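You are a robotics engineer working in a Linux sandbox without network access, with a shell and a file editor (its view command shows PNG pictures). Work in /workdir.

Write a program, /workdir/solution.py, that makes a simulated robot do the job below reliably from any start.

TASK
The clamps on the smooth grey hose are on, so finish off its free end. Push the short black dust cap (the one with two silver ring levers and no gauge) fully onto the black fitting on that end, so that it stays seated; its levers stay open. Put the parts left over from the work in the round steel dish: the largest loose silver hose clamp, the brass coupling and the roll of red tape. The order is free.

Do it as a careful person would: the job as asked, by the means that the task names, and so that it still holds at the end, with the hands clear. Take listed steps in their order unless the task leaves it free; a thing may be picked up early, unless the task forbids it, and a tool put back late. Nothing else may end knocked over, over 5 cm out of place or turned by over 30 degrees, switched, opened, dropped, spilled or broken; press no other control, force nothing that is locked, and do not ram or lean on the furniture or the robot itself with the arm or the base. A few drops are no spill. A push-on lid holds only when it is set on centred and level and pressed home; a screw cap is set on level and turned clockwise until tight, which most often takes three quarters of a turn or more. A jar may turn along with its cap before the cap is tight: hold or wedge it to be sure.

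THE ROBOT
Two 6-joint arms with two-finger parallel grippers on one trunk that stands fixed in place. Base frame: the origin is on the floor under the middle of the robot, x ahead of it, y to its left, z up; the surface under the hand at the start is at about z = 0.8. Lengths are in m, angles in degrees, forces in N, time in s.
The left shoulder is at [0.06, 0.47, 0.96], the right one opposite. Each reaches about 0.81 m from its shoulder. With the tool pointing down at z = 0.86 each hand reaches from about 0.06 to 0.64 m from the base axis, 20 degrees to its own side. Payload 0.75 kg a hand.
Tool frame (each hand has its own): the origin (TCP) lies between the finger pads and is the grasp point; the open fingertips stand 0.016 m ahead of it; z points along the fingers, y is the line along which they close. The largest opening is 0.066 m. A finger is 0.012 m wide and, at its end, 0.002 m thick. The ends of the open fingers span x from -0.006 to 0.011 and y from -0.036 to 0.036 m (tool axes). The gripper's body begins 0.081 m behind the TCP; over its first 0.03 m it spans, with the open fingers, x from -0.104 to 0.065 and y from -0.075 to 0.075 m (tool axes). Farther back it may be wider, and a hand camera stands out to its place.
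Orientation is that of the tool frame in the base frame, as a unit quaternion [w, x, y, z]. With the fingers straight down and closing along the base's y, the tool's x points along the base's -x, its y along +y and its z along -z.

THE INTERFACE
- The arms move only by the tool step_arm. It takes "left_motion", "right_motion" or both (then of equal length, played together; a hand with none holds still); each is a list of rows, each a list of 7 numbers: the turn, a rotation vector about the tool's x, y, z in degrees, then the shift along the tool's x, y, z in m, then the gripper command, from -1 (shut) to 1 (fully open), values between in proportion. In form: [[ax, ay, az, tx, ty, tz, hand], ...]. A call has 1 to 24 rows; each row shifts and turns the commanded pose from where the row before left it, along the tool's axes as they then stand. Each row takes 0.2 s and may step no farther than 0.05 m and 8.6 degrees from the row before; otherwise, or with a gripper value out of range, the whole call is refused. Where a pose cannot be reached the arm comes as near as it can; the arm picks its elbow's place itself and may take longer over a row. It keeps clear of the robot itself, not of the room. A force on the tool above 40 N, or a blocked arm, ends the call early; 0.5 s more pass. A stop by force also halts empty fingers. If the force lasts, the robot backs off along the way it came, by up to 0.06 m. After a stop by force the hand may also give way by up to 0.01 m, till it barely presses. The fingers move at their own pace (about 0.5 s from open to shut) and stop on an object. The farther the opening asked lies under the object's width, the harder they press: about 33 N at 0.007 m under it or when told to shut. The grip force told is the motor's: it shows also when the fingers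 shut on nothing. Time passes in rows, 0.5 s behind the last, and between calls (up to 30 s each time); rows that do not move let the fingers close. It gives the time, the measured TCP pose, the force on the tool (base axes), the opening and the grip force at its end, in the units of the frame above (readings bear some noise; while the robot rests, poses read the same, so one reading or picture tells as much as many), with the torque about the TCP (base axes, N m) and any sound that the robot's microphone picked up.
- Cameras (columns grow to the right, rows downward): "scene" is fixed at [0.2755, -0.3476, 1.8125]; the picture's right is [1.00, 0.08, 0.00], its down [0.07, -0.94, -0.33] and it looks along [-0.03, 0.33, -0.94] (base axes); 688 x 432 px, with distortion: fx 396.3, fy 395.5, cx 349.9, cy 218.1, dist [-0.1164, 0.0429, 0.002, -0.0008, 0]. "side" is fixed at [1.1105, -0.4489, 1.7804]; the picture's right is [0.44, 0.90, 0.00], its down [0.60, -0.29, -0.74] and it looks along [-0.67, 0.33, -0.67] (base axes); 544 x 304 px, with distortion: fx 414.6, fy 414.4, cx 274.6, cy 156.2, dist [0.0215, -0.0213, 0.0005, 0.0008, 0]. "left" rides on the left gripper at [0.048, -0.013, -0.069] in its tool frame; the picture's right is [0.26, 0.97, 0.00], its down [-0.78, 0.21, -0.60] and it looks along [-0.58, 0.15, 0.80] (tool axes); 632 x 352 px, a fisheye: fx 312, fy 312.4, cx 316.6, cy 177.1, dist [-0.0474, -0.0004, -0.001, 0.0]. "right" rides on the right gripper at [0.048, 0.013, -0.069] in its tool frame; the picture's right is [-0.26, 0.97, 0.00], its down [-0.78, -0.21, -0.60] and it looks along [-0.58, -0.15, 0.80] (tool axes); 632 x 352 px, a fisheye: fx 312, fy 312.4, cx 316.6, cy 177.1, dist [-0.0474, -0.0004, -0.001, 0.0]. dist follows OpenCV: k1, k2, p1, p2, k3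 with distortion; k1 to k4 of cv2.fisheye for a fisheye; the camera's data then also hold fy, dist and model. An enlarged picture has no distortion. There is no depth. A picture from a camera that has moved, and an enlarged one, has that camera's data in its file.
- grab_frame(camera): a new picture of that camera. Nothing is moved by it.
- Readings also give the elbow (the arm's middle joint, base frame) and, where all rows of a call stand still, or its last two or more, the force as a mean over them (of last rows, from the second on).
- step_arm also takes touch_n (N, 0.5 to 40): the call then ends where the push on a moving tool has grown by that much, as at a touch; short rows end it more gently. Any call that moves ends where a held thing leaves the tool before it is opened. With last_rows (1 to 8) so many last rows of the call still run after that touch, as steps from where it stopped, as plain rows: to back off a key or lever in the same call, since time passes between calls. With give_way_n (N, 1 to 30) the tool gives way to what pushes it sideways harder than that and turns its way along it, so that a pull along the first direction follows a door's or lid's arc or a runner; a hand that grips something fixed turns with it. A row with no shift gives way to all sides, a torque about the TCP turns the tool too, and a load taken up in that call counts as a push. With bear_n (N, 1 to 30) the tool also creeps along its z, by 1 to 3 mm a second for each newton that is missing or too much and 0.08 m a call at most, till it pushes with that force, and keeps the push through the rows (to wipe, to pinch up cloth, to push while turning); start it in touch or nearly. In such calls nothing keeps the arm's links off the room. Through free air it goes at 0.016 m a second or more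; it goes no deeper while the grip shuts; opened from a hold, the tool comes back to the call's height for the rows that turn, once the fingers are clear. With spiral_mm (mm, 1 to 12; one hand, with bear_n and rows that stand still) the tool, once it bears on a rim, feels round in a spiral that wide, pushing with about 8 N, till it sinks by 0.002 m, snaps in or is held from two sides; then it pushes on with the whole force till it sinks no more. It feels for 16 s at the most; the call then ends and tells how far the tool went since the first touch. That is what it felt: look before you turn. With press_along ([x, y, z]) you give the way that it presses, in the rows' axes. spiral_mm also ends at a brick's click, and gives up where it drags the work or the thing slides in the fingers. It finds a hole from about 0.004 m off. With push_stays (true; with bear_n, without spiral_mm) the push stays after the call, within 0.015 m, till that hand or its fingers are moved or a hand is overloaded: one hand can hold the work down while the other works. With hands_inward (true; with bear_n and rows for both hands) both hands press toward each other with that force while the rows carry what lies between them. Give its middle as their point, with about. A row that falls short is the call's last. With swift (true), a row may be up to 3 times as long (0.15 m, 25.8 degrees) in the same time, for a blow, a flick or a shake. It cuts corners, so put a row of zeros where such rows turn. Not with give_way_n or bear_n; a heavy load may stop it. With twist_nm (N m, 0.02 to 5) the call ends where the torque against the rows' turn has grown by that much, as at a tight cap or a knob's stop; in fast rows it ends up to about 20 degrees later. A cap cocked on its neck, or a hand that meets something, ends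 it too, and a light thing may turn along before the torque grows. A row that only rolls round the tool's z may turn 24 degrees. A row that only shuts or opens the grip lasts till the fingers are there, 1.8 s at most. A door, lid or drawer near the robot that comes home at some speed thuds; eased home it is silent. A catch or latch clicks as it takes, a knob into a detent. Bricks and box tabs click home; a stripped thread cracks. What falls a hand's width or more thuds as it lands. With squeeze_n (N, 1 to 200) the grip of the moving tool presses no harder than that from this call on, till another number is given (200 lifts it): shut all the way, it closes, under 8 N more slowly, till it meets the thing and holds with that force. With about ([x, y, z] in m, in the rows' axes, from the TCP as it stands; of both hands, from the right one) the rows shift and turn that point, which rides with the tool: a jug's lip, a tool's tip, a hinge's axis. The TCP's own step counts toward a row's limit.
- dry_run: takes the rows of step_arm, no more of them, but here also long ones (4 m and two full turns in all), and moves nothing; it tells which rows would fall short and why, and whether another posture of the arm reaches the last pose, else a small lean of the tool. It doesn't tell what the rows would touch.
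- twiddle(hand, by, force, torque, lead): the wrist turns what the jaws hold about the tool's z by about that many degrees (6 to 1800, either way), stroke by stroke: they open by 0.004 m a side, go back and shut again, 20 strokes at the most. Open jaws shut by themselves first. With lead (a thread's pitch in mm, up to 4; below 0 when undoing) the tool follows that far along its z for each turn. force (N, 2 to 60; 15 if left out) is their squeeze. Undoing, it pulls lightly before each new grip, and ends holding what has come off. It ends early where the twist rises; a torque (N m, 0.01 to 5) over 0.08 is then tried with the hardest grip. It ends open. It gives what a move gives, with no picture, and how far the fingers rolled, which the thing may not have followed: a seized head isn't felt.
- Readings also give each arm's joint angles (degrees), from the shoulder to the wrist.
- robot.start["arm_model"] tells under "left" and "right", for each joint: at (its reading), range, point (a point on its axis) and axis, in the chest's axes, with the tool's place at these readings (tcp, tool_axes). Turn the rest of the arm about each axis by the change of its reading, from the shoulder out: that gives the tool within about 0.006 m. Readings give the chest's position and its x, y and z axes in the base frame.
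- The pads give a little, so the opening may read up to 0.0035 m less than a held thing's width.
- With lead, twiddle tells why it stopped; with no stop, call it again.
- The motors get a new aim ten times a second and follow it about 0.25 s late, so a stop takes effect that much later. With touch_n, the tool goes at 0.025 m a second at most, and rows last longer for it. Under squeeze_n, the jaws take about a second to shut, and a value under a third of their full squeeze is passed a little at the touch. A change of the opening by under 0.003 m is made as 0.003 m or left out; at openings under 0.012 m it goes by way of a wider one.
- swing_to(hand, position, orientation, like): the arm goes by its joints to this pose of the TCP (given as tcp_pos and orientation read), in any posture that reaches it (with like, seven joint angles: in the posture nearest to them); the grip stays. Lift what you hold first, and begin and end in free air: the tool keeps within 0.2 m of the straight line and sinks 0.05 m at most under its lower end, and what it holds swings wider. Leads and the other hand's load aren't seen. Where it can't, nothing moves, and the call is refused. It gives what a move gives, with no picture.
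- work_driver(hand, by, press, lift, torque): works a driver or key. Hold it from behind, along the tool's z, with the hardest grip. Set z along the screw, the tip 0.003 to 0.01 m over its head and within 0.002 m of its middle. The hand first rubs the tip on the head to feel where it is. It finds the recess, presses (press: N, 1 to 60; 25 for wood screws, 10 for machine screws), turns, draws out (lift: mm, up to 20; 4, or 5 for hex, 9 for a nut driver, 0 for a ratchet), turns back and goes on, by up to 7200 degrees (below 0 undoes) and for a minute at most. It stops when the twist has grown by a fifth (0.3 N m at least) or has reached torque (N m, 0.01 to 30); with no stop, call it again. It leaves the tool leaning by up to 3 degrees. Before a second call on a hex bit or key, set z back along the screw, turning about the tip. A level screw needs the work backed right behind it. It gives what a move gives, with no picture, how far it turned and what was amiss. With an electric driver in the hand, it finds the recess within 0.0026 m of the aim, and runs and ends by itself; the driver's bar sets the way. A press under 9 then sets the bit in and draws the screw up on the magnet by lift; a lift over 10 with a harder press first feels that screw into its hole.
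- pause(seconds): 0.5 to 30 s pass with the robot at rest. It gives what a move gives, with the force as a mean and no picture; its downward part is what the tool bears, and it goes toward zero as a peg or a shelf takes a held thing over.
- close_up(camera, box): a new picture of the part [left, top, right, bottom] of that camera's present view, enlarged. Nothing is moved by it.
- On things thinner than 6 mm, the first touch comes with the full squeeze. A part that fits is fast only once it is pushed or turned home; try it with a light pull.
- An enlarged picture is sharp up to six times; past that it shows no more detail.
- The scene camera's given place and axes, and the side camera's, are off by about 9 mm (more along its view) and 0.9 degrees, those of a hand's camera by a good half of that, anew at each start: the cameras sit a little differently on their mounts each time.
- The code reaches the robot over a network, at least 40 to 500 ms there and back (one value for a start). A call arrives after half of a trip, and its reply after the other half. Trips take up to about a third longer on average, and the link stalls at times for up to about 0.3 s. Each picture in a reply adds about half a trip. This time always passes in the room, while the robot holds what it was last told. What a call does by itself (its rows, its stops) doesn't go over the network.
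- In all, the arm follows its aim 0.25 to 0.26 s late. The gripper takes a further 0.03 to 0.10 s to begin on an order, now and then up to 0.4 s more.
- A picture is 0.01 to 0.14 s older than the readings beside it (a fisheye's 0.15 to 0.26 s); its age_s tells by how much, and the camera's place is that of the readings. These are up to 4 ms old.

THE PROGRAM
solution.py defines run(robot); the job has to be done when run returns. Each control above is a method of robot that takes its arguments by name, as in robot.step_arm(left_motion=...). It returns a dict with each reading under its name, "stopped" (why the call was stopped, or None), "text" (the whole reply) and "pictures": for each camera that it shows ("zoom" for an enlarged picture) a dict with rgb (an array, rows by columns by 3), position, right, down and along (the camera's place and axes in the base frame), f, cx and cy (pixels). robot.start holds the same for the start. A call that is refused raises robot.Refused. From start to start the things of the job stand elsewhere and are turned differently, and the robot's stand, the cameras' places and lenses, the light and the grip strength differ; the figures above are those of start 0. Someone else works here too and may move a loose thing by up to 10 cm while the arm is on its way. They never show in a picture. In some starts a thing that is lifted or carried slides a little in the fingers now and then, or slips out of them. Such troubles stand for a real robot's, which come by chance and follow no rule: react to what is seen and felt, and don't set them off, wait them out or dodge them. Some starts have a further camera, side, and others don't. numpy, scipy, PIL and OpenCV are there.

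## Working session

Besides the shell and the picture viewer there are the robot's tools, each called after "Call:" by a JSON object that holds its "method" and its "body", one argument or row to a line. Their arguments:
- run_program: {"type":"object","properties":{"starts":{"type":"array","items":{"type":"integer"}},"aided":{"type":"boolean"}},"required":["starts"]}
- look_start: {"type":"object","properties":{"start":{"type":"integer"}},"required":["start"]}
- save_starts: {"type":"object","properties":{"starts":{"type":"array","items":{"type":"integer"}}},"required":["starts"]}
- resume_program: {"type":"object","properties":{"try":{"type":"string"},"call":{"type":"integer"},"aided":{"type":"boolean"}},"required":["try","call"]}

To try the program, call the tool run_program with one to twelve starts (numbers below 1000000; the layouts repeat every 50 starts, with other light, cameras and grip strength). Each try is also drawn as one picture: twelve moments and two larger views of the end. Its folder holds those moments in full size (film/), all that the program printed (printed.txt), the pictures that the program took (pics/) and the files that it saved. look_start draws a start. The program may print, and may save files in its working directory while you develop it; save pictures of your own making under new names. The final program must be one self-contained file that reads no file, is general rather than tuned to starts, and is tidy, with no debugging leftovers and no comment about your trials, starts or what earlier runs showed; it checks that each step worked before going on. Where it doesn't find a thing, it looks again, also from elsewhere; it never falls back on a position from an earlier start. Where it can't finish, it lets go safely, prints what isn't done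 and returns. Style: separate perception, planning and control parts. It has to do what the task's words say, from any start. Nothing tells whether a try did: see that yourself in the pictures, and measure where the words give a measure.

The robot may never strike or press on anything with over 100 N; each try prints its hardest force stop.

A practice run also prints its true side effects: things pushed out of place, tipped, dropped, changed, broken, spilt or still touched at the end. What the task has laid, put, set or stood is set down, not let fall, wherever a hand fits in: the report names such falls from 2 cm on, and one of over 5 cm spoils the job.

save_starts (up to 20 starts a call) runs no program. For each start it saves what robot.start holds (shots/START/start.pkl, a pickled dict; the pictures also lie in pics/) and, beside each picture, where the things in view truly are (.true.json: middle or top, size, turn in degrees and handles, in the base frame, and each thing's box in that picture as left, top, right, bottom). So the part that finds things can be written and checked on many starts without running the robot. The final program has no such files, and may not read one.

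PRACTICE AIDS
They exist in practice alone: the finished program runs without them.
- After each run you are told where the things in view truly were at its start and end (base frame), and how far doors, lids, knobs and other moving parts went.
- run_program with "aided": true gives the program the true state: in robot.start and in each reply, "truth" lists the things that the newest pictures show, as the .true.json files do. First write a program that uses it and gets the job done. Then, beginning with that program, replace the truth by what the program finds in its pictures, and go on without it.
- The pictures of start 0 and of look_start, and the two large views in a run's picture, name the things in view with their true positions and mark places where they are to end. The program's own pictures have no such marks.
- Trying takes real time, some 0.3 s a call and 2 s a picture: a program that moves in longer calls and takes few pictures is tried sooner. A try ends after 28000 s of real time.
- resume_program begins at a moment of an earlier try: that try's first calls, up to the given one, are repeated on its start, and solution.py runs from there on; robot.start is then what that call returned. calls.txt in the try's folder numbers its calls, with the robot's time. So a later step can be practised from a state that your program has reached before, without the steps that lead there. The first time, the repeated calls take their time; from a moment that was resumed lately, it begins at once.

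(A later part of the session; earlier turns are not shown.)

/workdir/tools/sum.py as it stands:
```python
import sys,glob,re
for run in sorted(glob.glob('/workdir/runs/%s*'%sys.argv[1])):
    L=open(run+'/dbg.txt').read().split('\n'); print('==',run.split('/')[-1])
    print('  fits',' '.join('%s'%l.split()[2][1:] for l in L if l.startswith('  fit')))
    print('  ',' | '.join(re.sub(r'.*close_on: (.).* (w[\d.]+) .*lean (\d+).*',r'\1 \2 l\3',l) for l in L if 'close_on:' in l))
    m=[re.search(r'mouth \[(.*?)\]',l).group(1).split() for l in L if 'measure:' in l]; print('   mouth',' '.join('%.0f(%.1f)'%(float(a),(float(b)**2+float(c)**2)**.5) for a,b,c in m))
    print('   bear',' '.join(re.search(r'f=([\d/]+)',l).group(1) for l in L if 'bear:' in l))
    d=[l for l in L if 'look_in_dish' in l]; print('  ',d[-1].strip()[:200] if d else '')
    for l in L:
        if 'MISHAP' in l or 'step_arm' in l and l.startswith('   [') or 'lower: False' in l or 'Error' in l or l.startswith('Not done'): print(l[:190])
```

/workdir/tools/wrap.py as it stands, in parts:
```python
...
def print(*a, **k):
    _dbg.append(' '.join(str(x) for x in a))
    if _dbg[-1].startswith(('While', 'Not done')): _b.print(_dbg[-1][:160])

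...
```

```bash
cd /workdir; python3 tools/sum.py 032 | grep -v '^  fits' | cut -c1-220; python3 tools/sum.py 035 | grep -v '^  fits' | cut -c1-220; for r in 032_start70 032_start73 032_start75 032_start81 032_start83 032_start84 034_start122 034_start138 035_start120 035_start132; do grep -h -A12 'inspect R fitting' runs/$r/dbg.txt | grep 'close_on' | head -1 | cut -c1-60;  grep -h 'draw_hose:' runs/$r/dbg.txt | head -1 | cut -c1-60; done
```

```text
== 032_start70
   L w51.2 l3 | L w41.6 l18 | R w12.8 l10 | L w13.8 l1 | R w36.2 l19 | R w25.0 l12
   mouth 46(18.8) 28(1.5) 21(0.7) 15(0.7) 10(0.6) 6(1.1) 3(0.5) -1(0.7) -5(1.4) -11(1.0) -14(1.6) -20(1.5)
   bear 8/8 14/14 19/14 0/0
   [251] look_in_dish: coupling(0.031 -0.010 0.817 y79 p2) clamp(-0.021 -0.024 0.818 y26 p1) tape(-0.013 0.028 0.814 y15 p2)
   [225] step_arm  ['heard: snap']
== 032_start73
   L w51.0 l1 | L w51.2 l2 | L w41.9 l1 | L w13.4 l24 | R w37.0 l26 | R w26.4 l11
   mouth 41(1.2) 30(1.1) 20(1.0) 15(1.6) 10(1.0) 6(1.0) 3(0.6) -2(0.4) -4(0.9) -11(1.0) -16(1.7) -21(1.2)
   bear 8/8 14/14 19/15 0/0
   [240] look_in_dish: coupling(0.031 0.006 0.812 y66 p-2) clamp(-0.016 -0.039 0.819 y76 p-1) tape(-0.013 0.022 0.813 y170 p1)
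   [19] step_arm stopped in row 6 (left hand): the held thing left the tool; the commanded pose is now the  []
   MISHAP in stow the brass coupling slipped out of the left hand
   [212] step_arm stopped in row 5 (right hand): the force on the tool passed its limit at 40 N (the reading []
   [216] step_arm  ['heard: snap']
== 032_start75
   L w28.8 l13 | L w42.6 l25 | R w13.4 l4 | L w12.8 l10 | R w35.9 l19 | R w22.3 l12
   mouth 44(2.9) 27(5.5) 20(0.9) 17(2.1) 10(0.4) 5(1.6) 3(1.2) 2(1.1) 0(0.6) -5(0.3) -12(1.3) -16(0.4) -18(0.3)
   bear 8/8 14/14 19/19 23/19 0/0
   [249] look_in_dish: coupling(0.027 -0.006 0.811 y73 p-0) clamp(-0.016 -0.035 0.824 y81 p-7) tape(-0.016 0.024 0.816 y-6 p0)
   [221] step_arm stopped in row 2 (right hand): the force on the tool passed its limit at 40 N (the reading []
   [223] step_arm  ['heard: snap']
== 032_start81
   L w51.0 l17 | L w42.2 l7 | R w13.0 l9 | L w13.6 l4 | R w36.1 l16 | R w26.8 l11
   mouth 51(8.8) 28(0.9) 20(3.4) 17(1.9) 11(1.4) 6(1.7) 2(0.5) 0(0.5) -5(0.9) -10(0.8) -15(0.4) -20(0.7)
   bear 8/8 14/14 19/19 0/0
   [243] look_in_dish: coupling(0.037 0.003 0.809 y83 p2) clamp(-0.010 -0.030 0.815 y-107 p-3) tape(-0.021 0.020 0.812 y8 p2)
   [217] step_arm  ['heard: snap']
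== 032_start83
   L w29.3 l25 | L w43.2 l15 | R w13.0 l2 | L w13.0 l7 | R w36.0 l17 | R w22.0 l9
   mouth 49(9.2) 30(1.9) 21(1.3) 15(0.9) 10(1.1) 6(1.6) 2(0.6) -2(0.4) -5(0.7) -10(1.4) -16(1.3) -24(2.5)
   bear 8/8 14/14 19/19 23/19 0/0
   [266] look_in_dish: coupling(0.029 0.005 0.824 y-86 p12) clamp(-0.017 -0.030 0.816 y26 p1) tape(-0.022 0.021 0.813 y46 p2)
   MISHAP in close_on the left hand lost sight of the brass coupling
   [239] step_arm stopped in row 3 (right hand): the force on the tool passed its limit at 40 N (the reading []
   [241] step_arm  ['heard: snap']
== 032_start84
   R w51.2 l15 | L w51.2 l4 | L w48.4 l26 | L w43.2 l19 | R w13.2 l7 | L w13.6 l3 | R w36.0 l15 | R w22.0 l11
   mouth 35(4.7) 26(6.6) 21(7.5) 15(1.3) 11(1.7) 5(0.6) 5(0.5) -2(0.3) -6(0.3) -11(0.6) -16(0.8) -18(0.6)
   bear 8/8 14/14 19/17 23/17 0/0
   [286] look_in_dish: coupling(0.022 -0.023 0.826 y-93 p-2) clamp(-0.021 -0.029 0.822 y4 p-1) tape(-0.017 0.022 0.814 y-7 p-0)
   [70] step_arm stopped in row 3 (left hand): the held thing left the tool; the commanded pose is now the  []
   MISHAP in stow the wide clamp slipped out of the left hand
     [158] lower: False(0.386 0.194 0.834 y120 p0)[ 2.9 -2.7 10.2]
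   [258] step_arm stopped in row 4 (right hand): the force on the tool passed its limit at 40 N (the reading []
   [260] step_arm  ['heard: snap']
== 035_start118
   L w27.9 l3 | L w43.3 l6 | L w13.2 l5 | R w36.0 l20 | R w24.6 l13 | R w22.1 l15 | R w22.1 l15 | R w36.3 l19 | R w22.1 l15 | R w22.4 l16
   mouth 43(23.2) 29(23.2) 14(8.2) 14(3.1) 13(3.2) 6(2.3) 3(1.1) 1(1.4) 1(2.4) -18(0.9) -17(1.5) -17(1.9) 52(13.1) 22(7.3) 15(11.9) 10(9.0) 8(7.2) 7(7.1) 5(11.1) 5(7.3) 5(5.8) 6(2.0) 0(3.7) -9(4.1) -10(3.6) -10(3.3) -10(
   bear 8/8 14/14 14/19 18/23 21/26 24/29 27/32 30/31 34/31 39/32 44/37 0/0 8/8 14/14 19/19 0/0
   [851] look_in_dish: coupling(0.032 -0.001 0.804 y-119 p-2) clamp(-0.020 -0.033 0.815 y19 p-5) tape(-0.014 0.024 0.812 y28 p-4)
   [186] step_arm stopped in row 5 (left hand): the force on the tool passed its limit at 40 N (the readings []
   [188] step_arm stopped in row 4 (left hand): the force on the tool passed its limit at 40 N (the readings []
   [191] step_arm stopped in row 9 (left hand): the force on the tool passed its limit at 40 N (the readings []
   [193] step_arm stopped in row 3 (left hand): the force on the tool passed its limit at 40 N (the readings []
   [194] step_arm stopped in row 8 (right hand): the force on the tool passed its limit at 40 N (the reading []
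   [200] step_arm stopped in row 3 (right hand): the force on the tool passed its limit at 40 N (the reading []
   [202] step_arm stopped in row 3 (right hand): the force on the tool passed its limit at 40 N (the reading []
   [203] step_arm stopped in row 8 (right hand): the force on the tool passed its limit at 40 N (the reading []
   [244] step_arm  ['left hand out of reach, approached as far as the arm can: row 1 (row 1: joint 2 at its end (1 is at the shoulder); short by 0.005 m and 0.0 degrees)']
   [269] step_arm  ['left hand out of reach, approached as far as the arm can: row 3 (row 3: joint 2 at its end (1 is at the shoulder); short by 0.003 m and 0.0 degrees)']
   [271] step_arm  ['left hand out of reach, approached as far as the arm can: row 2 (row 2: joint 2 at its end (1 is at the shoulder); short by 0.004 m and 0.0 degrees)']
   [274] step_arm  ['left hand out of reach, approached as far as the arm can: row 1 (row 1: joint 2 at its end (1 is at the shoulder); short by 0.004 m and 0.0 degrees)']
   [303] step_arm  ['left hand out of reach, approached as far as the arm can: row 2 (row 2: joint 2 at its end (1 is at the shoulder); short by 0.004 m and 0.0 degrees)']
   [305] step_arm  ['left hand out of reach, approached as far as the arm can: row 2 (row 2: joint 2 at its end (1 is at the shoulder); short by 0.006 m and 0.0 degrees)']
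   [308] step_arm  ['left hand out of reach, approached as far as the arm can: row 1 (row 1: joint 2 at its end (1 is at the shoulder); short by 0.005 m and 0.0 degrees)']
   [380] step_arm  ['left hand out of reach, approached as far as the arm can: row 1 (row 1: joint 2 at its end (1 is at the shoulder); short by 0.004 m and 0.0 degrees)']
   [383] step_arm  ['left hand out of reach, approached as far as the arm can: row 1 (row 1: joint 2 at its end (1 is at the shoulder); short by 0.003 m and 0.0 degrees)']
   [407] step_arm  ['left hand out of reach, approached as far as the arm can: row 3 (row 3: joint 2 at its end (1 is at the shoulder); short by 0.003 m and 0.0 degrees)']
   [409] step_arm  ['left hand out of reach, approached as far as the arm can: row 2 (row 2: joint 2 at its end (1 is at the shoulder); short by 0.004 m and 0.0 degrees)']
   [412] step_arm  ['left hand out of reach, approached as far as the arm can: row 1 (row 1: joint 2 at its end (1 is at the shoulder); short by 0.004 m and 0.0 degrees)']
   [464] step_arm  ['left hand out of reach, approached as far as the arm can: row 1 (row 1: joint 2 at its end (1 is at the shoulder); short by 0.003 m and 0.0 degrees)']
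   [466] step_arm  ['left hand out of reach, approached as far as the arm can: row 1 (row 1: joint 2 at its end (1 is at the shoulder); short by 0.003 m and 0.0 degrees)']
   [541] step_arm  ['left hand out of reach, approached as far as the arm can: row 1 (row 1: joint 2 at its end (1 is at the shoulder); short by 0.005 m and 0.0 degrees)']
   [567] step_arm  ['left hand out of reach, approached as far as the arm can: row 2 (row 2: joint 2 at its end (1 is at the shoulder); short by 0.003 m and 0.0 degrees)']
   [569] step_arm  ['left hand out of reach, approached as far as the arm can: row 3 (row 3: joint 2 at its end (1 is at the shoulder); short by 0.005 m and 0.0 degrees)']
   [592] step_arm  ['left hand out of reach, approached as far as the arm can: row 1 (row 1: joint 2 at its end (1 is at the shoulder); short by 0.003 m and 0.0 degrees)']
   [594] step_arm  ['left hand out of reach, approached as far as the arm can: row 2 (row 2: joint 2 at its end (1 is at the shoulder); short by 0.005 m and 0.0 degrees)']
   [596] step_arm  ['left hand out of reach, approached as far as the arm can: row 2 (row 2: joint 2 at its end (1 is at the shoulder); short by 0.005 m and 0.0 degrees)']
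   [621] step_arm  ['left hand out of reach, approached as far as the arm can: row 3 (row 3: joint 2 at its end (1 is at the shoulder); short by 0.003 m and 0.0 degrees)']
   [623] step_arm  ['left hand out of reach, approached as far as the arm can: row 3 (row 3: joint 2 at its end (1 is at the shoulder); short by 0.005 m and 0.0 degrees)']
   [626] step_arm  ['left hand out of reach, approached as far as the arm can: row 1 (row 1: joint 2 at its end (1 is at the shoulder); short by 0.005 m and 0.0 degrees)']
   MISHAP in measure the right hand lost sight of the dust cap
   [825] step_arm  ['heard: snap']
== 035_start120
   L w51.2 l1 | L w41.3 l18 | R w13.3 l18 | L w13.4 l2 | R w36.0 l19 | R w22.6 l13
   mouth 43(8.8) 27(1.7) 21(1.5) 15(0.1) 10(1.5) 5(0.7) 4(0.3) -1(0.5) -4(0.6) -11(0.1) -17(1.1) -18(1.2)
   bear 8/8 14/12 19/14 0/0
   [238] look_in_dish: coupling(0.028 -0.013 0.817 y78 p4) clamp(-0.029 -0.027 0.818 y7 p1) tape(-0.013 0.026 0.814 y4 p1)
   [174] step_arm stopped in row 7 (right hand): the force on the tool passed its limit at 40 N (the reading []
   [213] step_arm  ['heard: snap']
== 035_start121
   L w27.8 l2 | L w42.4 l12 | R w13.0 l1 | L w13.5 l5 | R w35.9 l19 | R w22.6 l13
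   mouth 47(2.1) 24(5.5) 19(2.9) 16(0.7) 11(2.6) 4(0.5) 3(0.4) -1(1.3) -2(1.1) -12(1.0) -14(1.3) -22(1.4)
   bear 8/8 14/14 19/19 0/0
   [230] look_in_dish: coupling(0.035 0.002 0.809 y-126 p-6) clamp(-0.010 -0.036 0.813 y98 p3) tape(-0.017 0.024 0.813 y14 p3)
   [208] step_arm  ['heard: snap']
== 035_start132
   L w26.7 l13 | L w41.5 l15 | R w13.9 l4 | L w12.7 l1 | R w36.9 l29 | R w22.0 l16
   mouth 45(13.5) 27(4.4) 21(1.8) 16(0.8) 10(1.2) 5(0.5) 3(0.4) -2(0.9) -4(0.5) -12(1.5) -16(1.2) -21(1.0)
   bear 8/8 14/14 19/19 0/0
   [240] look_in_dish: coupling(0.032 -0.008 0.812 y92 p2) clamp(-0.020 -0.031 0.818 y20 p-1) tape(-0.024 0.019 0.814 y19 p0)
     [101] lower: False(0.338 0.221 0.833 y140 p-0)[ 2.7 -3.4 10.2]
   [213] step_arm  ['heard: snap']
   [220] step_arm stopped in row 1 (right hand): the force on the tool passed its limit at 40 N (the reading []
   [223] step_arm stopped in row 4 (right hand): the force on the tool passed its limit at 40 N (the reading []
     [172] close_on: R p[ 0.538 -0.335  0.83 ] off[-0. -1. -
     [189] draw_hose: R p[ 0.532 -0.178  0.865] off[-6. 19. 
     [166] close_on: R p[ 0.537 -0.234  0.826] off[ 2.  5. 2
     [180] draw_hose: R p[ 0.534 -0.151  0.866] off[ 1. 11. 
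     [169] close_on: R p[ 0.538 -0.331  0.826] off[-1. -2. -
     [186] draw_hose: R p[ 0.533 -0.174  0.866] off[-5. 19. 
     [166] close_on: R p[ 0.537 -0.335  0.826] off[-0. -3. -
     [181] draw_hose: R p[ 0.53  -0.18   0.864] off[-5. 20. 
     [192] close_on: R p[ 0.537 -0.333  0.828] off[-1. -1. -
     [206] draw_hose: R p[ 0.533 -0.178  0.867] off[-9. 22. 
     [212] close_on: R p[ 0.536 -0.337  0.83 ] off[-1. -0. -
     [226] draw_hose: R p[ 0.529 -0.18   0.866] off[-11.  22
     [129] close_on: R p[ 0.488 -0.237  0.829] off[-0. -3. -
     [144] draw_hose: R p[ 0.486 -0.151  0.886] off[ 3.  5. 
     [139] close_on: R p[ 0.488 -0.236  0.828] off[-1. -2. -
     [151] draw_hose: R p[ 0.483 -0.152  0.865] off[ 5. 10. 
     [164] close_on: R p[ 0.54  -0.332  0.829] off[ 0. -4. -
     [180] draw_hose: R p[ 0.533 -0.176  0.868] off[ 2. 14. 
     [167] close_on: R p[ 0.542 -0.232  0.831] off[-1. -3. -
     [181] draw_hose: R p[ 0.538 -0.148  0.867] off[ 8.  7. 
```

```bash
cd /workdir; cat src/60_handling.py src/55_sight.py
```

```text
# ---------------------------------------------------------------------------
# Control: taking things and setting them down
# ---------------------------------------------------------------------------

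CARRY_HEIGHT = BENCH + 0.115


class Handler:
    """Finds loose things, takes them off the bench and sets them down."""

    # Height over the hold, the spreads of the look before (mm, degrees), and how near the hand has to come.
    STAGES = ((0.03, 8, 4, 0.004), (0.01, 3, 2, 0.003), (0.0, 3, 2, 0.002))

    def __init__(self, rig, sight):
        self.rig, self.sight = rig, sight
        self.contents = {}
        self.vacated = []

    def rise(self, arm):
        """Draws the hand back along its fingers, and up to where it may travel."""
        if arm.pose.p[2] < CARRY_HEIGHT - 0.02:
            clear = backed(arm.aim, 0.045)
            high = clear.shifted(max(CARRY_HEIGHT - clear.p[2], 0) * UP)
            self.rig.move(arm, within_reach(arm, clear), within_reach(arm, high), pace=0.018)

    def park(self, *arms):
        away = [arm for arm in arms if arm.aim.gap_to(parked(arm))[0] > 0.03]
        for arm in away:
            self.rise(arm)
        if away:
            self.rig.travel({arm: parked(arm) for arm in away})

    def look_round(self, wanted, optional=()):
        """Surveys the bench; what is wanted and not seen is looked for again from elsewhere."""
        rig, sight = self.rig, self.sight
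        self.park(*(arm for arm in rig.arms.values() if not arm.has(CAP)))
        missing = [kind for kind in KINDS if kind in (*wanted, *optional) and not rig.left.has(kind)]
        for camera in rig.fixed_cameras():
            missing = [kind for kind in sight.survey(camera, missing) if kind in wanted] if missing else []
        for arm, y in product(rig.arms.values(), (0.28, 0.08)):
            if missing and not arm.load:
                middle = np.array([0.4, y * arm.side, BENCH])
                rig.set_opening(arm, FULL_OPENING)
                rig.travel({arm: lookout(arm, middle, 0.09, 0.26)})
                missing = sight.search([sight.top_view(arm, middle, 0.3)], missing)
                self.park(arm)

    def inspect(self, arm, kind):
        """Goes and looks where exactly a thing lies."""
        if kind not in self.sight.places:
            raise Mishap(f"the {kind.name} was not found")
        self.rise(arm)
        self.rig.set_opening(arm, FULL_OPENING)
        point = self.sight.places[kind].p
        # The hose ends beside a wall, so the hand keeps back from there.
        goal = lookout(arm, point + mm(0, 10, 0), 0.12) if kind is FITTING else lookout(arm, point)
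        self.rig.travel({arm: goal})
        self.sight.spot(arm, kind)

    def ease_off(self, arm):
        """Lifts the hand a little where its fingers press on the bench."""
        for _ in range(4):
            if arm.force[2] > 12:
                self.rig.move(arm, arm.aim.shifted(0.004 * UP))

    def close_on(self, arm, kind, hold):
        """Comes down on a thing in stages, looking at each, and shuts the fingers on it."""
        pose = self.sight.places[kind]
        for attempt in range(3):
            for height, spread, tilt, within in self.STAGES:
                pose = self.sight.fit(arm, kind, pose, (spread,) * 3 + (tilt, tilt, kind.yaw_spread * tilt / 4))
                goal = backed(pose @ hold.hand, height or 0.0007 * attempt)
                self.rig.lead(arm, goal, within, 4 if height else 12)
            self.ease_off(arm)
            if arm.pose.gap_to(goal)[0] < 0.004 * (1 + attempt) and self.rig.shut(arm, hold.widths):
                break
        else:
            raise Mishap(f"the {arm.name} hand missed the {kind.name}")
        held = arm.pose.inv() @ pose
        arm.load = Load(kind, held.shifted((0, -held(hold.hand.p)[1], 0)), arm.width, [arm.pose])

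    def take(self, arm, kind, hold):
        self.rig.set_opening(arm, hold.opening)
        self.rig.travel({arm: within_reach(arm, backed(self.sight.places[kind] @ hold.hand, 0.065))})
        self.close_on(arm, kind, hold)
        self.vacated.append(kind.cylinders(self.sight.places.pop(kind)))
        self.rise(arm)

    def let_go(self, arm, wider):
        width, arm.load = arm.load.width, None
        self.rig.set_opening(arm, min(width + wider, FULL_OPENING))

    def lower(self, arm, goal):
        """Lowers the load until it rests; tells whether that is at the goal."""
        self.rig.travel({arm: within_reach(arm, goal.shifted(0.065 * UP))})
        for height in (0.03, 0.012, 0.0):
            with suppress(Stopped):
                self.rig.lead(arm, goal.shifted(height * UP), 0.0025, 3)
            if arm.pose.p[2] > goal.p[2] + height + 0.008:
                return False
        return True

    def leave(self, arm, wider):
        """Lets the load go and draws back; gives the pose that it was left in."""
        pose = arm.carried()
        self.let_go(arm, wider)
        self.rise(arm)
        return pose

    def put_on_bench(self, arm, goal):
        kind = arm.load.kind
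        if not self.lower(arm, goal):
            raise Mishap(f"something is under the {kind.name}")
        pose = self.leave(arm, 0.014)
        self.sight.places[kind] = frame(np.r_[pose.p[:2], BENCH], pose.R[:, 0] * (1, 1, 0)) @ kind.rest

    def put_back(self, arm):
        """Sets the load down where it was taken."""
        self.rise(arm)
        self.lower(arm, arm.load.trail[0])
        self.leave(arm, 0.014)

    def relay(self, giver, taker, kind, wanted):
        """Sets a thing where the taker can get a wanted hold on it; tells whether there is a way to."""
        sight = self.sight
        bench = np.concatenate([sight.obstacles(but=FITTING), *self.vacated])
        plan = plan_relay(giver, taker, kind, sight.places[kind], wanted, bench, sight.obstacles(but=kind))
        if plan:
            hold, there = plan
            self.take(giver, kind, hold)
            self.put_on_bench(giver, (there @ giver.load.held.inv()).shifted(-0.002 * UP))
        return bool(plan)

    def fetch(self, arm, kind, wanted):
        """Gets a thing into this hand by a wanted hold; where it lies badly for that, it is first set elsewhere."""
        rig, sight = self.rig, self.sight
        if kind not in sight.places:
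            raise Mishap(f"the {kind.name} was not found")
        worker = plan_worker(arm, rig.other(arm), kind, sight.places[kind], wanted, sight.obstacles(but=kind))
        for _ in range(4):
            self.park(rig.other(worker))
            self.inspect(worker, kind)
            holds = plan_holds(arm, wanted, sight.places[kind], sight.obstacles(but=kind))
            if holds and worker is arm:
                return self.take(arm, kind, holds[0])
            worker = arm if self.relay(worker, arm, kind, wanted) else rig.other(worker)
        raise Mishap(f"the {kind.name} is out of reach")

    def find_dish(self, arm):
        """Goes to the dish and looks where that stands now."""
        sight = self.sight
        for _ in range(3):
            if DISH in sight.places:
                self.rig.travel({arm: lookout(arm, sight.places[DISH].p, 0.025, 0.14)})
                load = [(arm.load.kind, arm.carried())] if arm.load else []
                with suppress(Mishap):
                    sight.places[DISH] = sight.fit(arm, DISH, sight.places[DISH], (18, 18, 6, 2, 2, 1), others=load)
                    return sight.places[DISH]
            self.look_round([DISH])
        raise Mishap("the dish was not found")

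    def look_in_dish(self, kinds):
        """Looks whether and where these leftovers lie in the dish."""
        arm = self.rig.left
        self.rig.set_opening(arm, FULL_OPENING)
        middle = self.find_dish(arm).p * (1, 1, 0)
        for kind in kinds:
            spread = 6 if kind in self.contents else 20
            guess = self.contents.pop(kind, Pose((0, 0, BENCH + DISH_FLOOR))).shifted(middle)
            others = [(other, pose.shifted(middle)) for other, pose in self.contents.items()]
            with suppress(Mishap):
                pose = self.sight.fit(arm, kind, guess, (spread, spread, 3, 3, 3, 2 * spread), others=others)
                if apart(pose.p, middle) < 0.06:
                    self.contents[kind] = pose.shifted(-middle)

    def put_in_dish(self, arm):
        """Sets the load in the dish. That stands level, so the tilt it is seen with is an error of the readings."""
        kind = arm.load.kind
        for retries in (1, 0):
            dish = levelled(self.find_dish(arm), arm.pose.p)
            goal = plan_drop(arm, arm.load, dish, self.contents)
            if goal is None:
                raise Mishap("the dish is out of reach")
            if self.lower(arm, goal) or not retries:
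                break
            self.rise(arm)
        self.contents[kind] = self.leave(arm, 0.012).shifted(-dish.p * (1, 1, 0))

    def stow(self, kind):
        """Puts a leftover in the dish."""
        if kind in self.sight.places:
            self.fetch(self.rig.left, kind, HOLDS[kind])
            self.put_in_dish(self.rig.left)
        self.look_in_dish([kind])
        if kind not in self.contents:
            raise Mishap(f"the {kind.name} is not seen in the dish")


# ---------------------------------------------------------------------------
# Control: looking, and keeping track of where things lie
# ---------------------------------------------------------------------------

class Sight:
    """Takes pictures and keeps the last seen pose of each thing on the bench."""

    TILES = [((0.16, y, BENCH), (0.68, y + 0.46, BENCH)) for y in (-0.46, -0.21, 0.04)]

    def __init__(self, rig):
        self.rig = rig
        self.places = {}

    def calibrate(self, arm):
        """Finds how the hand's camera sits, by the fingers in its picture."""
        view = self.rig.picture(arm.name)
        seen, score = EdgeFitter(fingers_model(arm.width), view, arm.pose, (4, 3, 4.5, 0.5, 0.5, 0.5)).solve(8)
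        if score > 0.2:
            arm.mount_error = arm.mount_error @ arm.pose.inv() @ seen

    def possible(self, kind, points):
        """Whether the thing, still to be dealt with, may be at these points."""
        left, right = (apart(points, arm.shoulder) for arm in (self.rig.left, self.rig.right))
        if kind is FITTING:
            return right < 0.58
        outside = apart(points, self.places[DISH].p) > 0.07 if kind is not DISH and DISH in self.places else True
        return (np.minimum(left, right) < 0.7) & outside

    def search(self, tops, kinds):
        """Enters the best match of each kind in these top views; gives the kinds not found."""
        for kind in kinds:
            pose, score = max((top.find(kind.looks, partial(self.possible, kind)) for top in tops), key=lambda f: f[1])
            self.places.pop(kind, None)
            if score >= kind.least_match:
                self.places[kind] = pose @ kind.rest
        return [kind for kind in kinds if kind not in self.places]

    def survey(self, camera, kinds):
        """Searches the whole bench with a fixed camera."""
        tops = [TopView(self.rig.close_up(camera, list(product(*zip(low, high)))), low, high)
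                for low, high in self.TILES]
        return self.search(tops, kinds)

    def top_view(self, arm, middle, radius):
        hidden = [(pose @ part.pose)(part.corners) for part, pose in arm.fingers()
                  if isinstance(part, Prism) and part.weight]
        return TopView(self.rig.picture(arm.name), middle - radius, middle + radius, hidden)

    def spot(self, arm, kind):
        """Finds a thing with a hand's camera near where it was last seen, and its neighbours with it."""
        last = self.places[kind]
        top = self.top_view(arm, last.p, 0.22)

        def near(other, radius):
            pose, score = top.find(other.looks, lambda points: self.possible(other, points)
                                   & (apart(points, self.places[other].p) < radius))
            return pose @ other.rest if score >= other.least_match else None

        found = near(kind, 0.15)
        if found is None:
            raise Mishap(f"the {kind.name} is not where it was seen")
        shift = (found.p - last.p) * (1, 1, 0) * (apart(found.p, last.p) < 0.045)
        for other in (CAP, *LEFTOVERS):
            if other is not kind and other in self.places and apart(self.places[other].p, found.p) < 0.2:
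                self.places[other] = near(other, 0.12) or self.places[other].shifted(shift)
        self.places[kind] = found

    def match(self, arm, kind, parts, guess, spreads, others, least):
        """The pose of a model near a guess, from an enlarged picture."""
        others = arm.fingers() + [(part, pose) for other, pose in others for part in other.parts]
        for widening in (1, 2):
            spreads = widening * np.array(spreads, float)
            points = guess(Outline(parts, guess, self.rig.lens(arm.name), others).points)[::5]
            if len(points) < 5:
                break
            margin = ball(np.zeros(3), (4 + 1.5 * spreads[:3].max()) * MM)
            view = self.rig.close_up(arm.name, np.concatenate(points[:, None] + margin))
            pose, score = kind.fitter(parts, view, guess, spreads, others).solve()
            if score >= least:
                return pose
        raise Mishap(f"the {arm.name} hand lost sight of the {kind.name}")

    def fit(self, arm, kind, guess, spreads, others=()):
        return self.match(arm, kind, kind.parts, guess, spreads, others, kind.least_fit)

    def fit_held(self, arm, holder, guess, spreads, others=(), least=0.2):
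        """The pose of the other hand's load, fitted together with that hand's fingers."""
        kind = holder.load.kind
        parts = kind.parts + placed(fingers_model(holder.width), holder.load.held.inv())
        return self.match(arm, kind, parts, guess, spreads, others, least)

    def refit_load(self, arm, spreads, others=()):
        """Looks how the load has slid and turned in the fingers; the spreads are in the tool's axes."""
        load = arm.load
        moved = self.match(arm, load.kind, placed(load.kind.parts, load.held), arm.pose, spreads, others,
                           load.kind.least_fit)
        load.held = arm.pose.inv() @ moved @ load.held

    def obstacles(self, but):
        return footprints({kind: pose for kind, pose in self.places.items() if kind is not but})
```

```bash
cd /workdir; ls runs/035_start120 | grep -v fit; cat runs/035_start120/printed.txt | tail -5; ls runs/035_start120/film; for r in 032_start70 032_start75 032_start81 032_start83 032_start84  035_start120; do grep -h -A12 'inspect R fitting' runs/$r/dbg.txt | grep 'close_on' | head -1 | cut -c1-60;  grep -h 'draw_hose:' runs/$r/dbg.txt | head -1 | cut -c1-90; grep -h 'let_go: R' runs/$r/dbg.txt | tail -1 | cut -c1-80; done
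```

```text
calls.txt
dbg.txt
film
film.png
log.pkl
pics
printed.txt
solution.py
00_0s.png
01_39s.png
02_56s.png
03_79s.png
04_106s.png
05_128s.png
06_159s.png
07_192s.png
08_242s.png
09_306s.png
10_363s.png
11_436s.png
     [172] close_on: R p[ 0.538 -0.335  0.83 ] off[-0. -1. -
     [189] draw_hose: R p[ 0.532 -0.178  0.865] off[-6. 19. 20.] w23.0 q[ 26.  47.  56.  1
     [239] let_go: R p[ 0.538 -0.336  0.834] off[ 4. -3. 12.] w47.0 q[  20.   39
     [169] close_on: R p[ 0.538 -0.331  0.826] off[-1. -2. -
     [186] draw_hose: R p[ 0.533 -0.174  0.866] off[-5. 19. 28.] w22.7 q[ 26.  47.  56.  1
     [237] let_go: R p[ 0.539 -0.331  0.834] off[ 3. -8. -2.] w44.1 q[  21.   41
     [166] close_on: R p[ 0.537 -0.335  0.826] off[-0. -3. -
     [181] draw_hose: R p[ 0.53  -0.18   0.864] off[-5. 20. 30.] w27.3 q[ 26.  46.  57.  1
     [231] let_go: R p[ 0.538 -0.332  0.836] off[  1. -10.  -5.] w49.1 q[  20.  
     [192] close_on: R p[ 0.537 -0.333  0.828] off[-1. -1. -
     [206] draw_hose: R p[ 0.533 -0.178  0.867] off[-9. 22. 27.] w22.7 q[ 26.  46.  57.  1
     [254] let_go: R p[ 0.538 -0.334  0.832] off[-1. -9. 11.] w44.0 q[  19.   39
     [212] close_on: R p[ 0.536 -0.337  0.83 ] off[-1. -0. -
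     [226] draw_hose: R p[ 0.529 -0.18   0.866] off[-11.  22.  11.] w22.4 q[ 26.  46.  58.
     [274] let_go: R p[ 0.537 -0.338  0.835] off[ -2. -10.   5.] w44.0 q[  19.  
     [164] close_on: R p[ 0.54  -0.332  0.829] off[ 0. -4. -
     [180] draw_hose: R p[ 0.533 -0.176  0.868] off[ 2. 14. 27.] w23.1 q[ 26.  41.  67.  1
     [226] let_go: R p[ 0.541 -0.333  0.83 ] off[ -6. -12.  -1.] w38.2 q[  21.  
```

View /workdir/runs/035_start120/film.png

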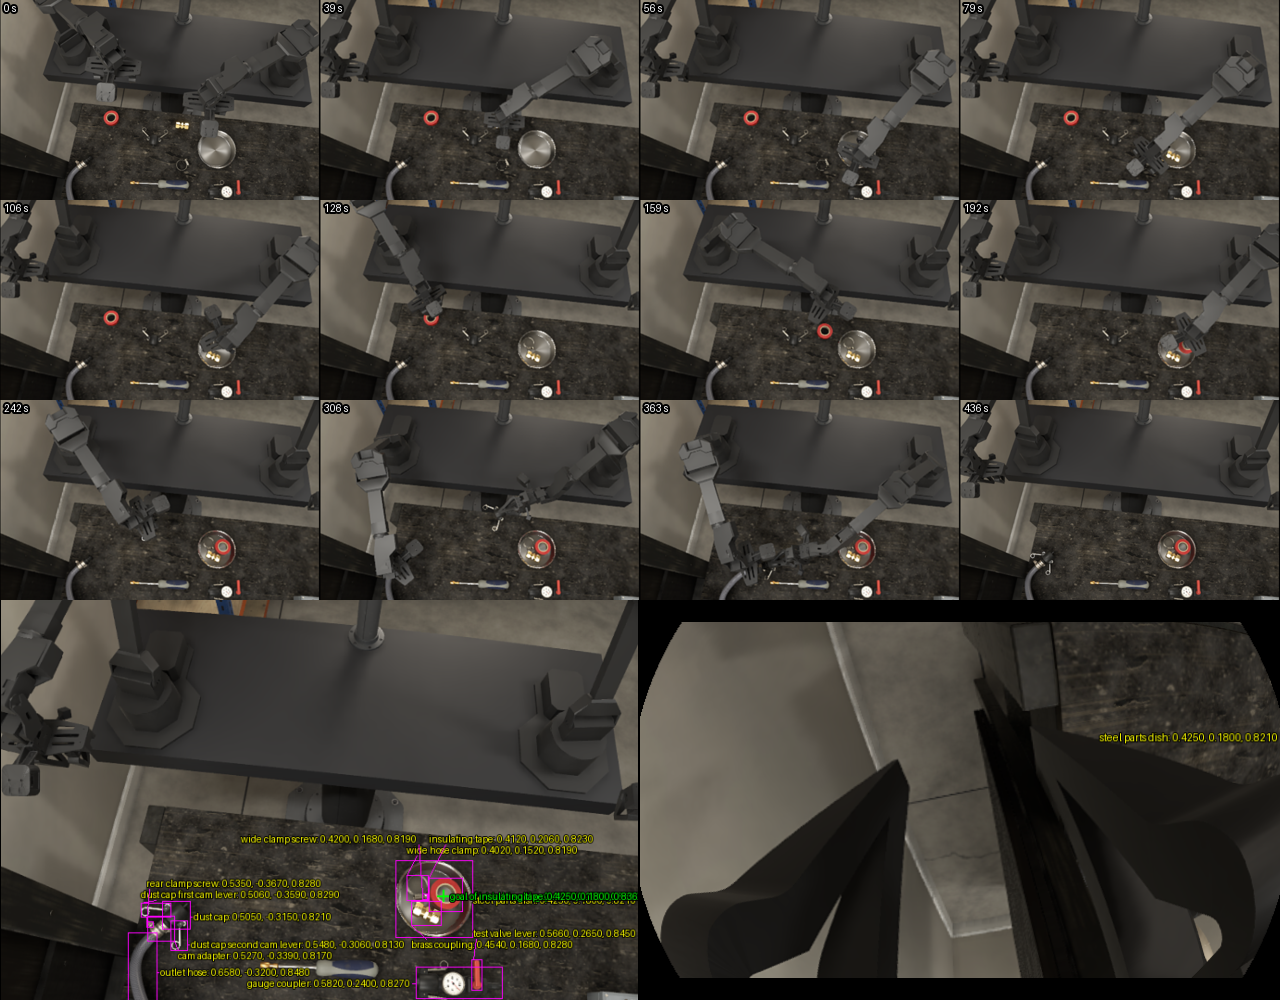

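```bash
cd /workdir; python3 - <<'EOF'
import json,glob
f=sorted(glob.glob('shots/0/pics/*scene*.true.json')+glob.glob('shots/0/*scene*.true.json'))
print(f)
d=json.load(open(f[0]))
it=d if isinstance(d,list) else d.get('things',d)
for t in it:
    s=json.dumps(t)
    if any(k in s for k in ('hose','pump','adapter','spigot')): print(s[:260])
EOF
python3 - <<'EOF'
import cv2
a=cv2.imread('/workdir/shots/0/pics/000_scene.png')
print(a.shape)
cv2.imwrite('/workdir/v/a.png',cv2.resize(a[100:400,330:688],None,fx=2.5,fy=2.5))
EOF
```

```text
['shots/0/pics/000_scene.true.json']
{"name": "wide hose clamp", "centre": [0.384, 0.067, 0.805], "size": [0.05, 0.044, 0.011], "yaw": 178.0, "tilt": 0, "foot_top_z": [0.8, 0.811], "box": [390, 200, 410, 215]}
{"name": "cam adapter", "centre": [0.478, -0.331, 0.817], "size": [0.039, 0.036, 0.066], "yaw": -132.0, "tilt": 87, "foot_top_z": [0.795, 0.839], "box": [422, 349, 451, 378]}
{"name": "outlet hose", "centre": [0.608, -0.318, 0.847], "corners": [[0.507, -0.351, 0.819], [0.551, -0.374, 0.822], [0.662, -0.289, 0.867], [0.652, -0.214, 0.866]], "top_z": 0.869, "box": [444, 315, 524, 390]}
(432, 688, 3)
```

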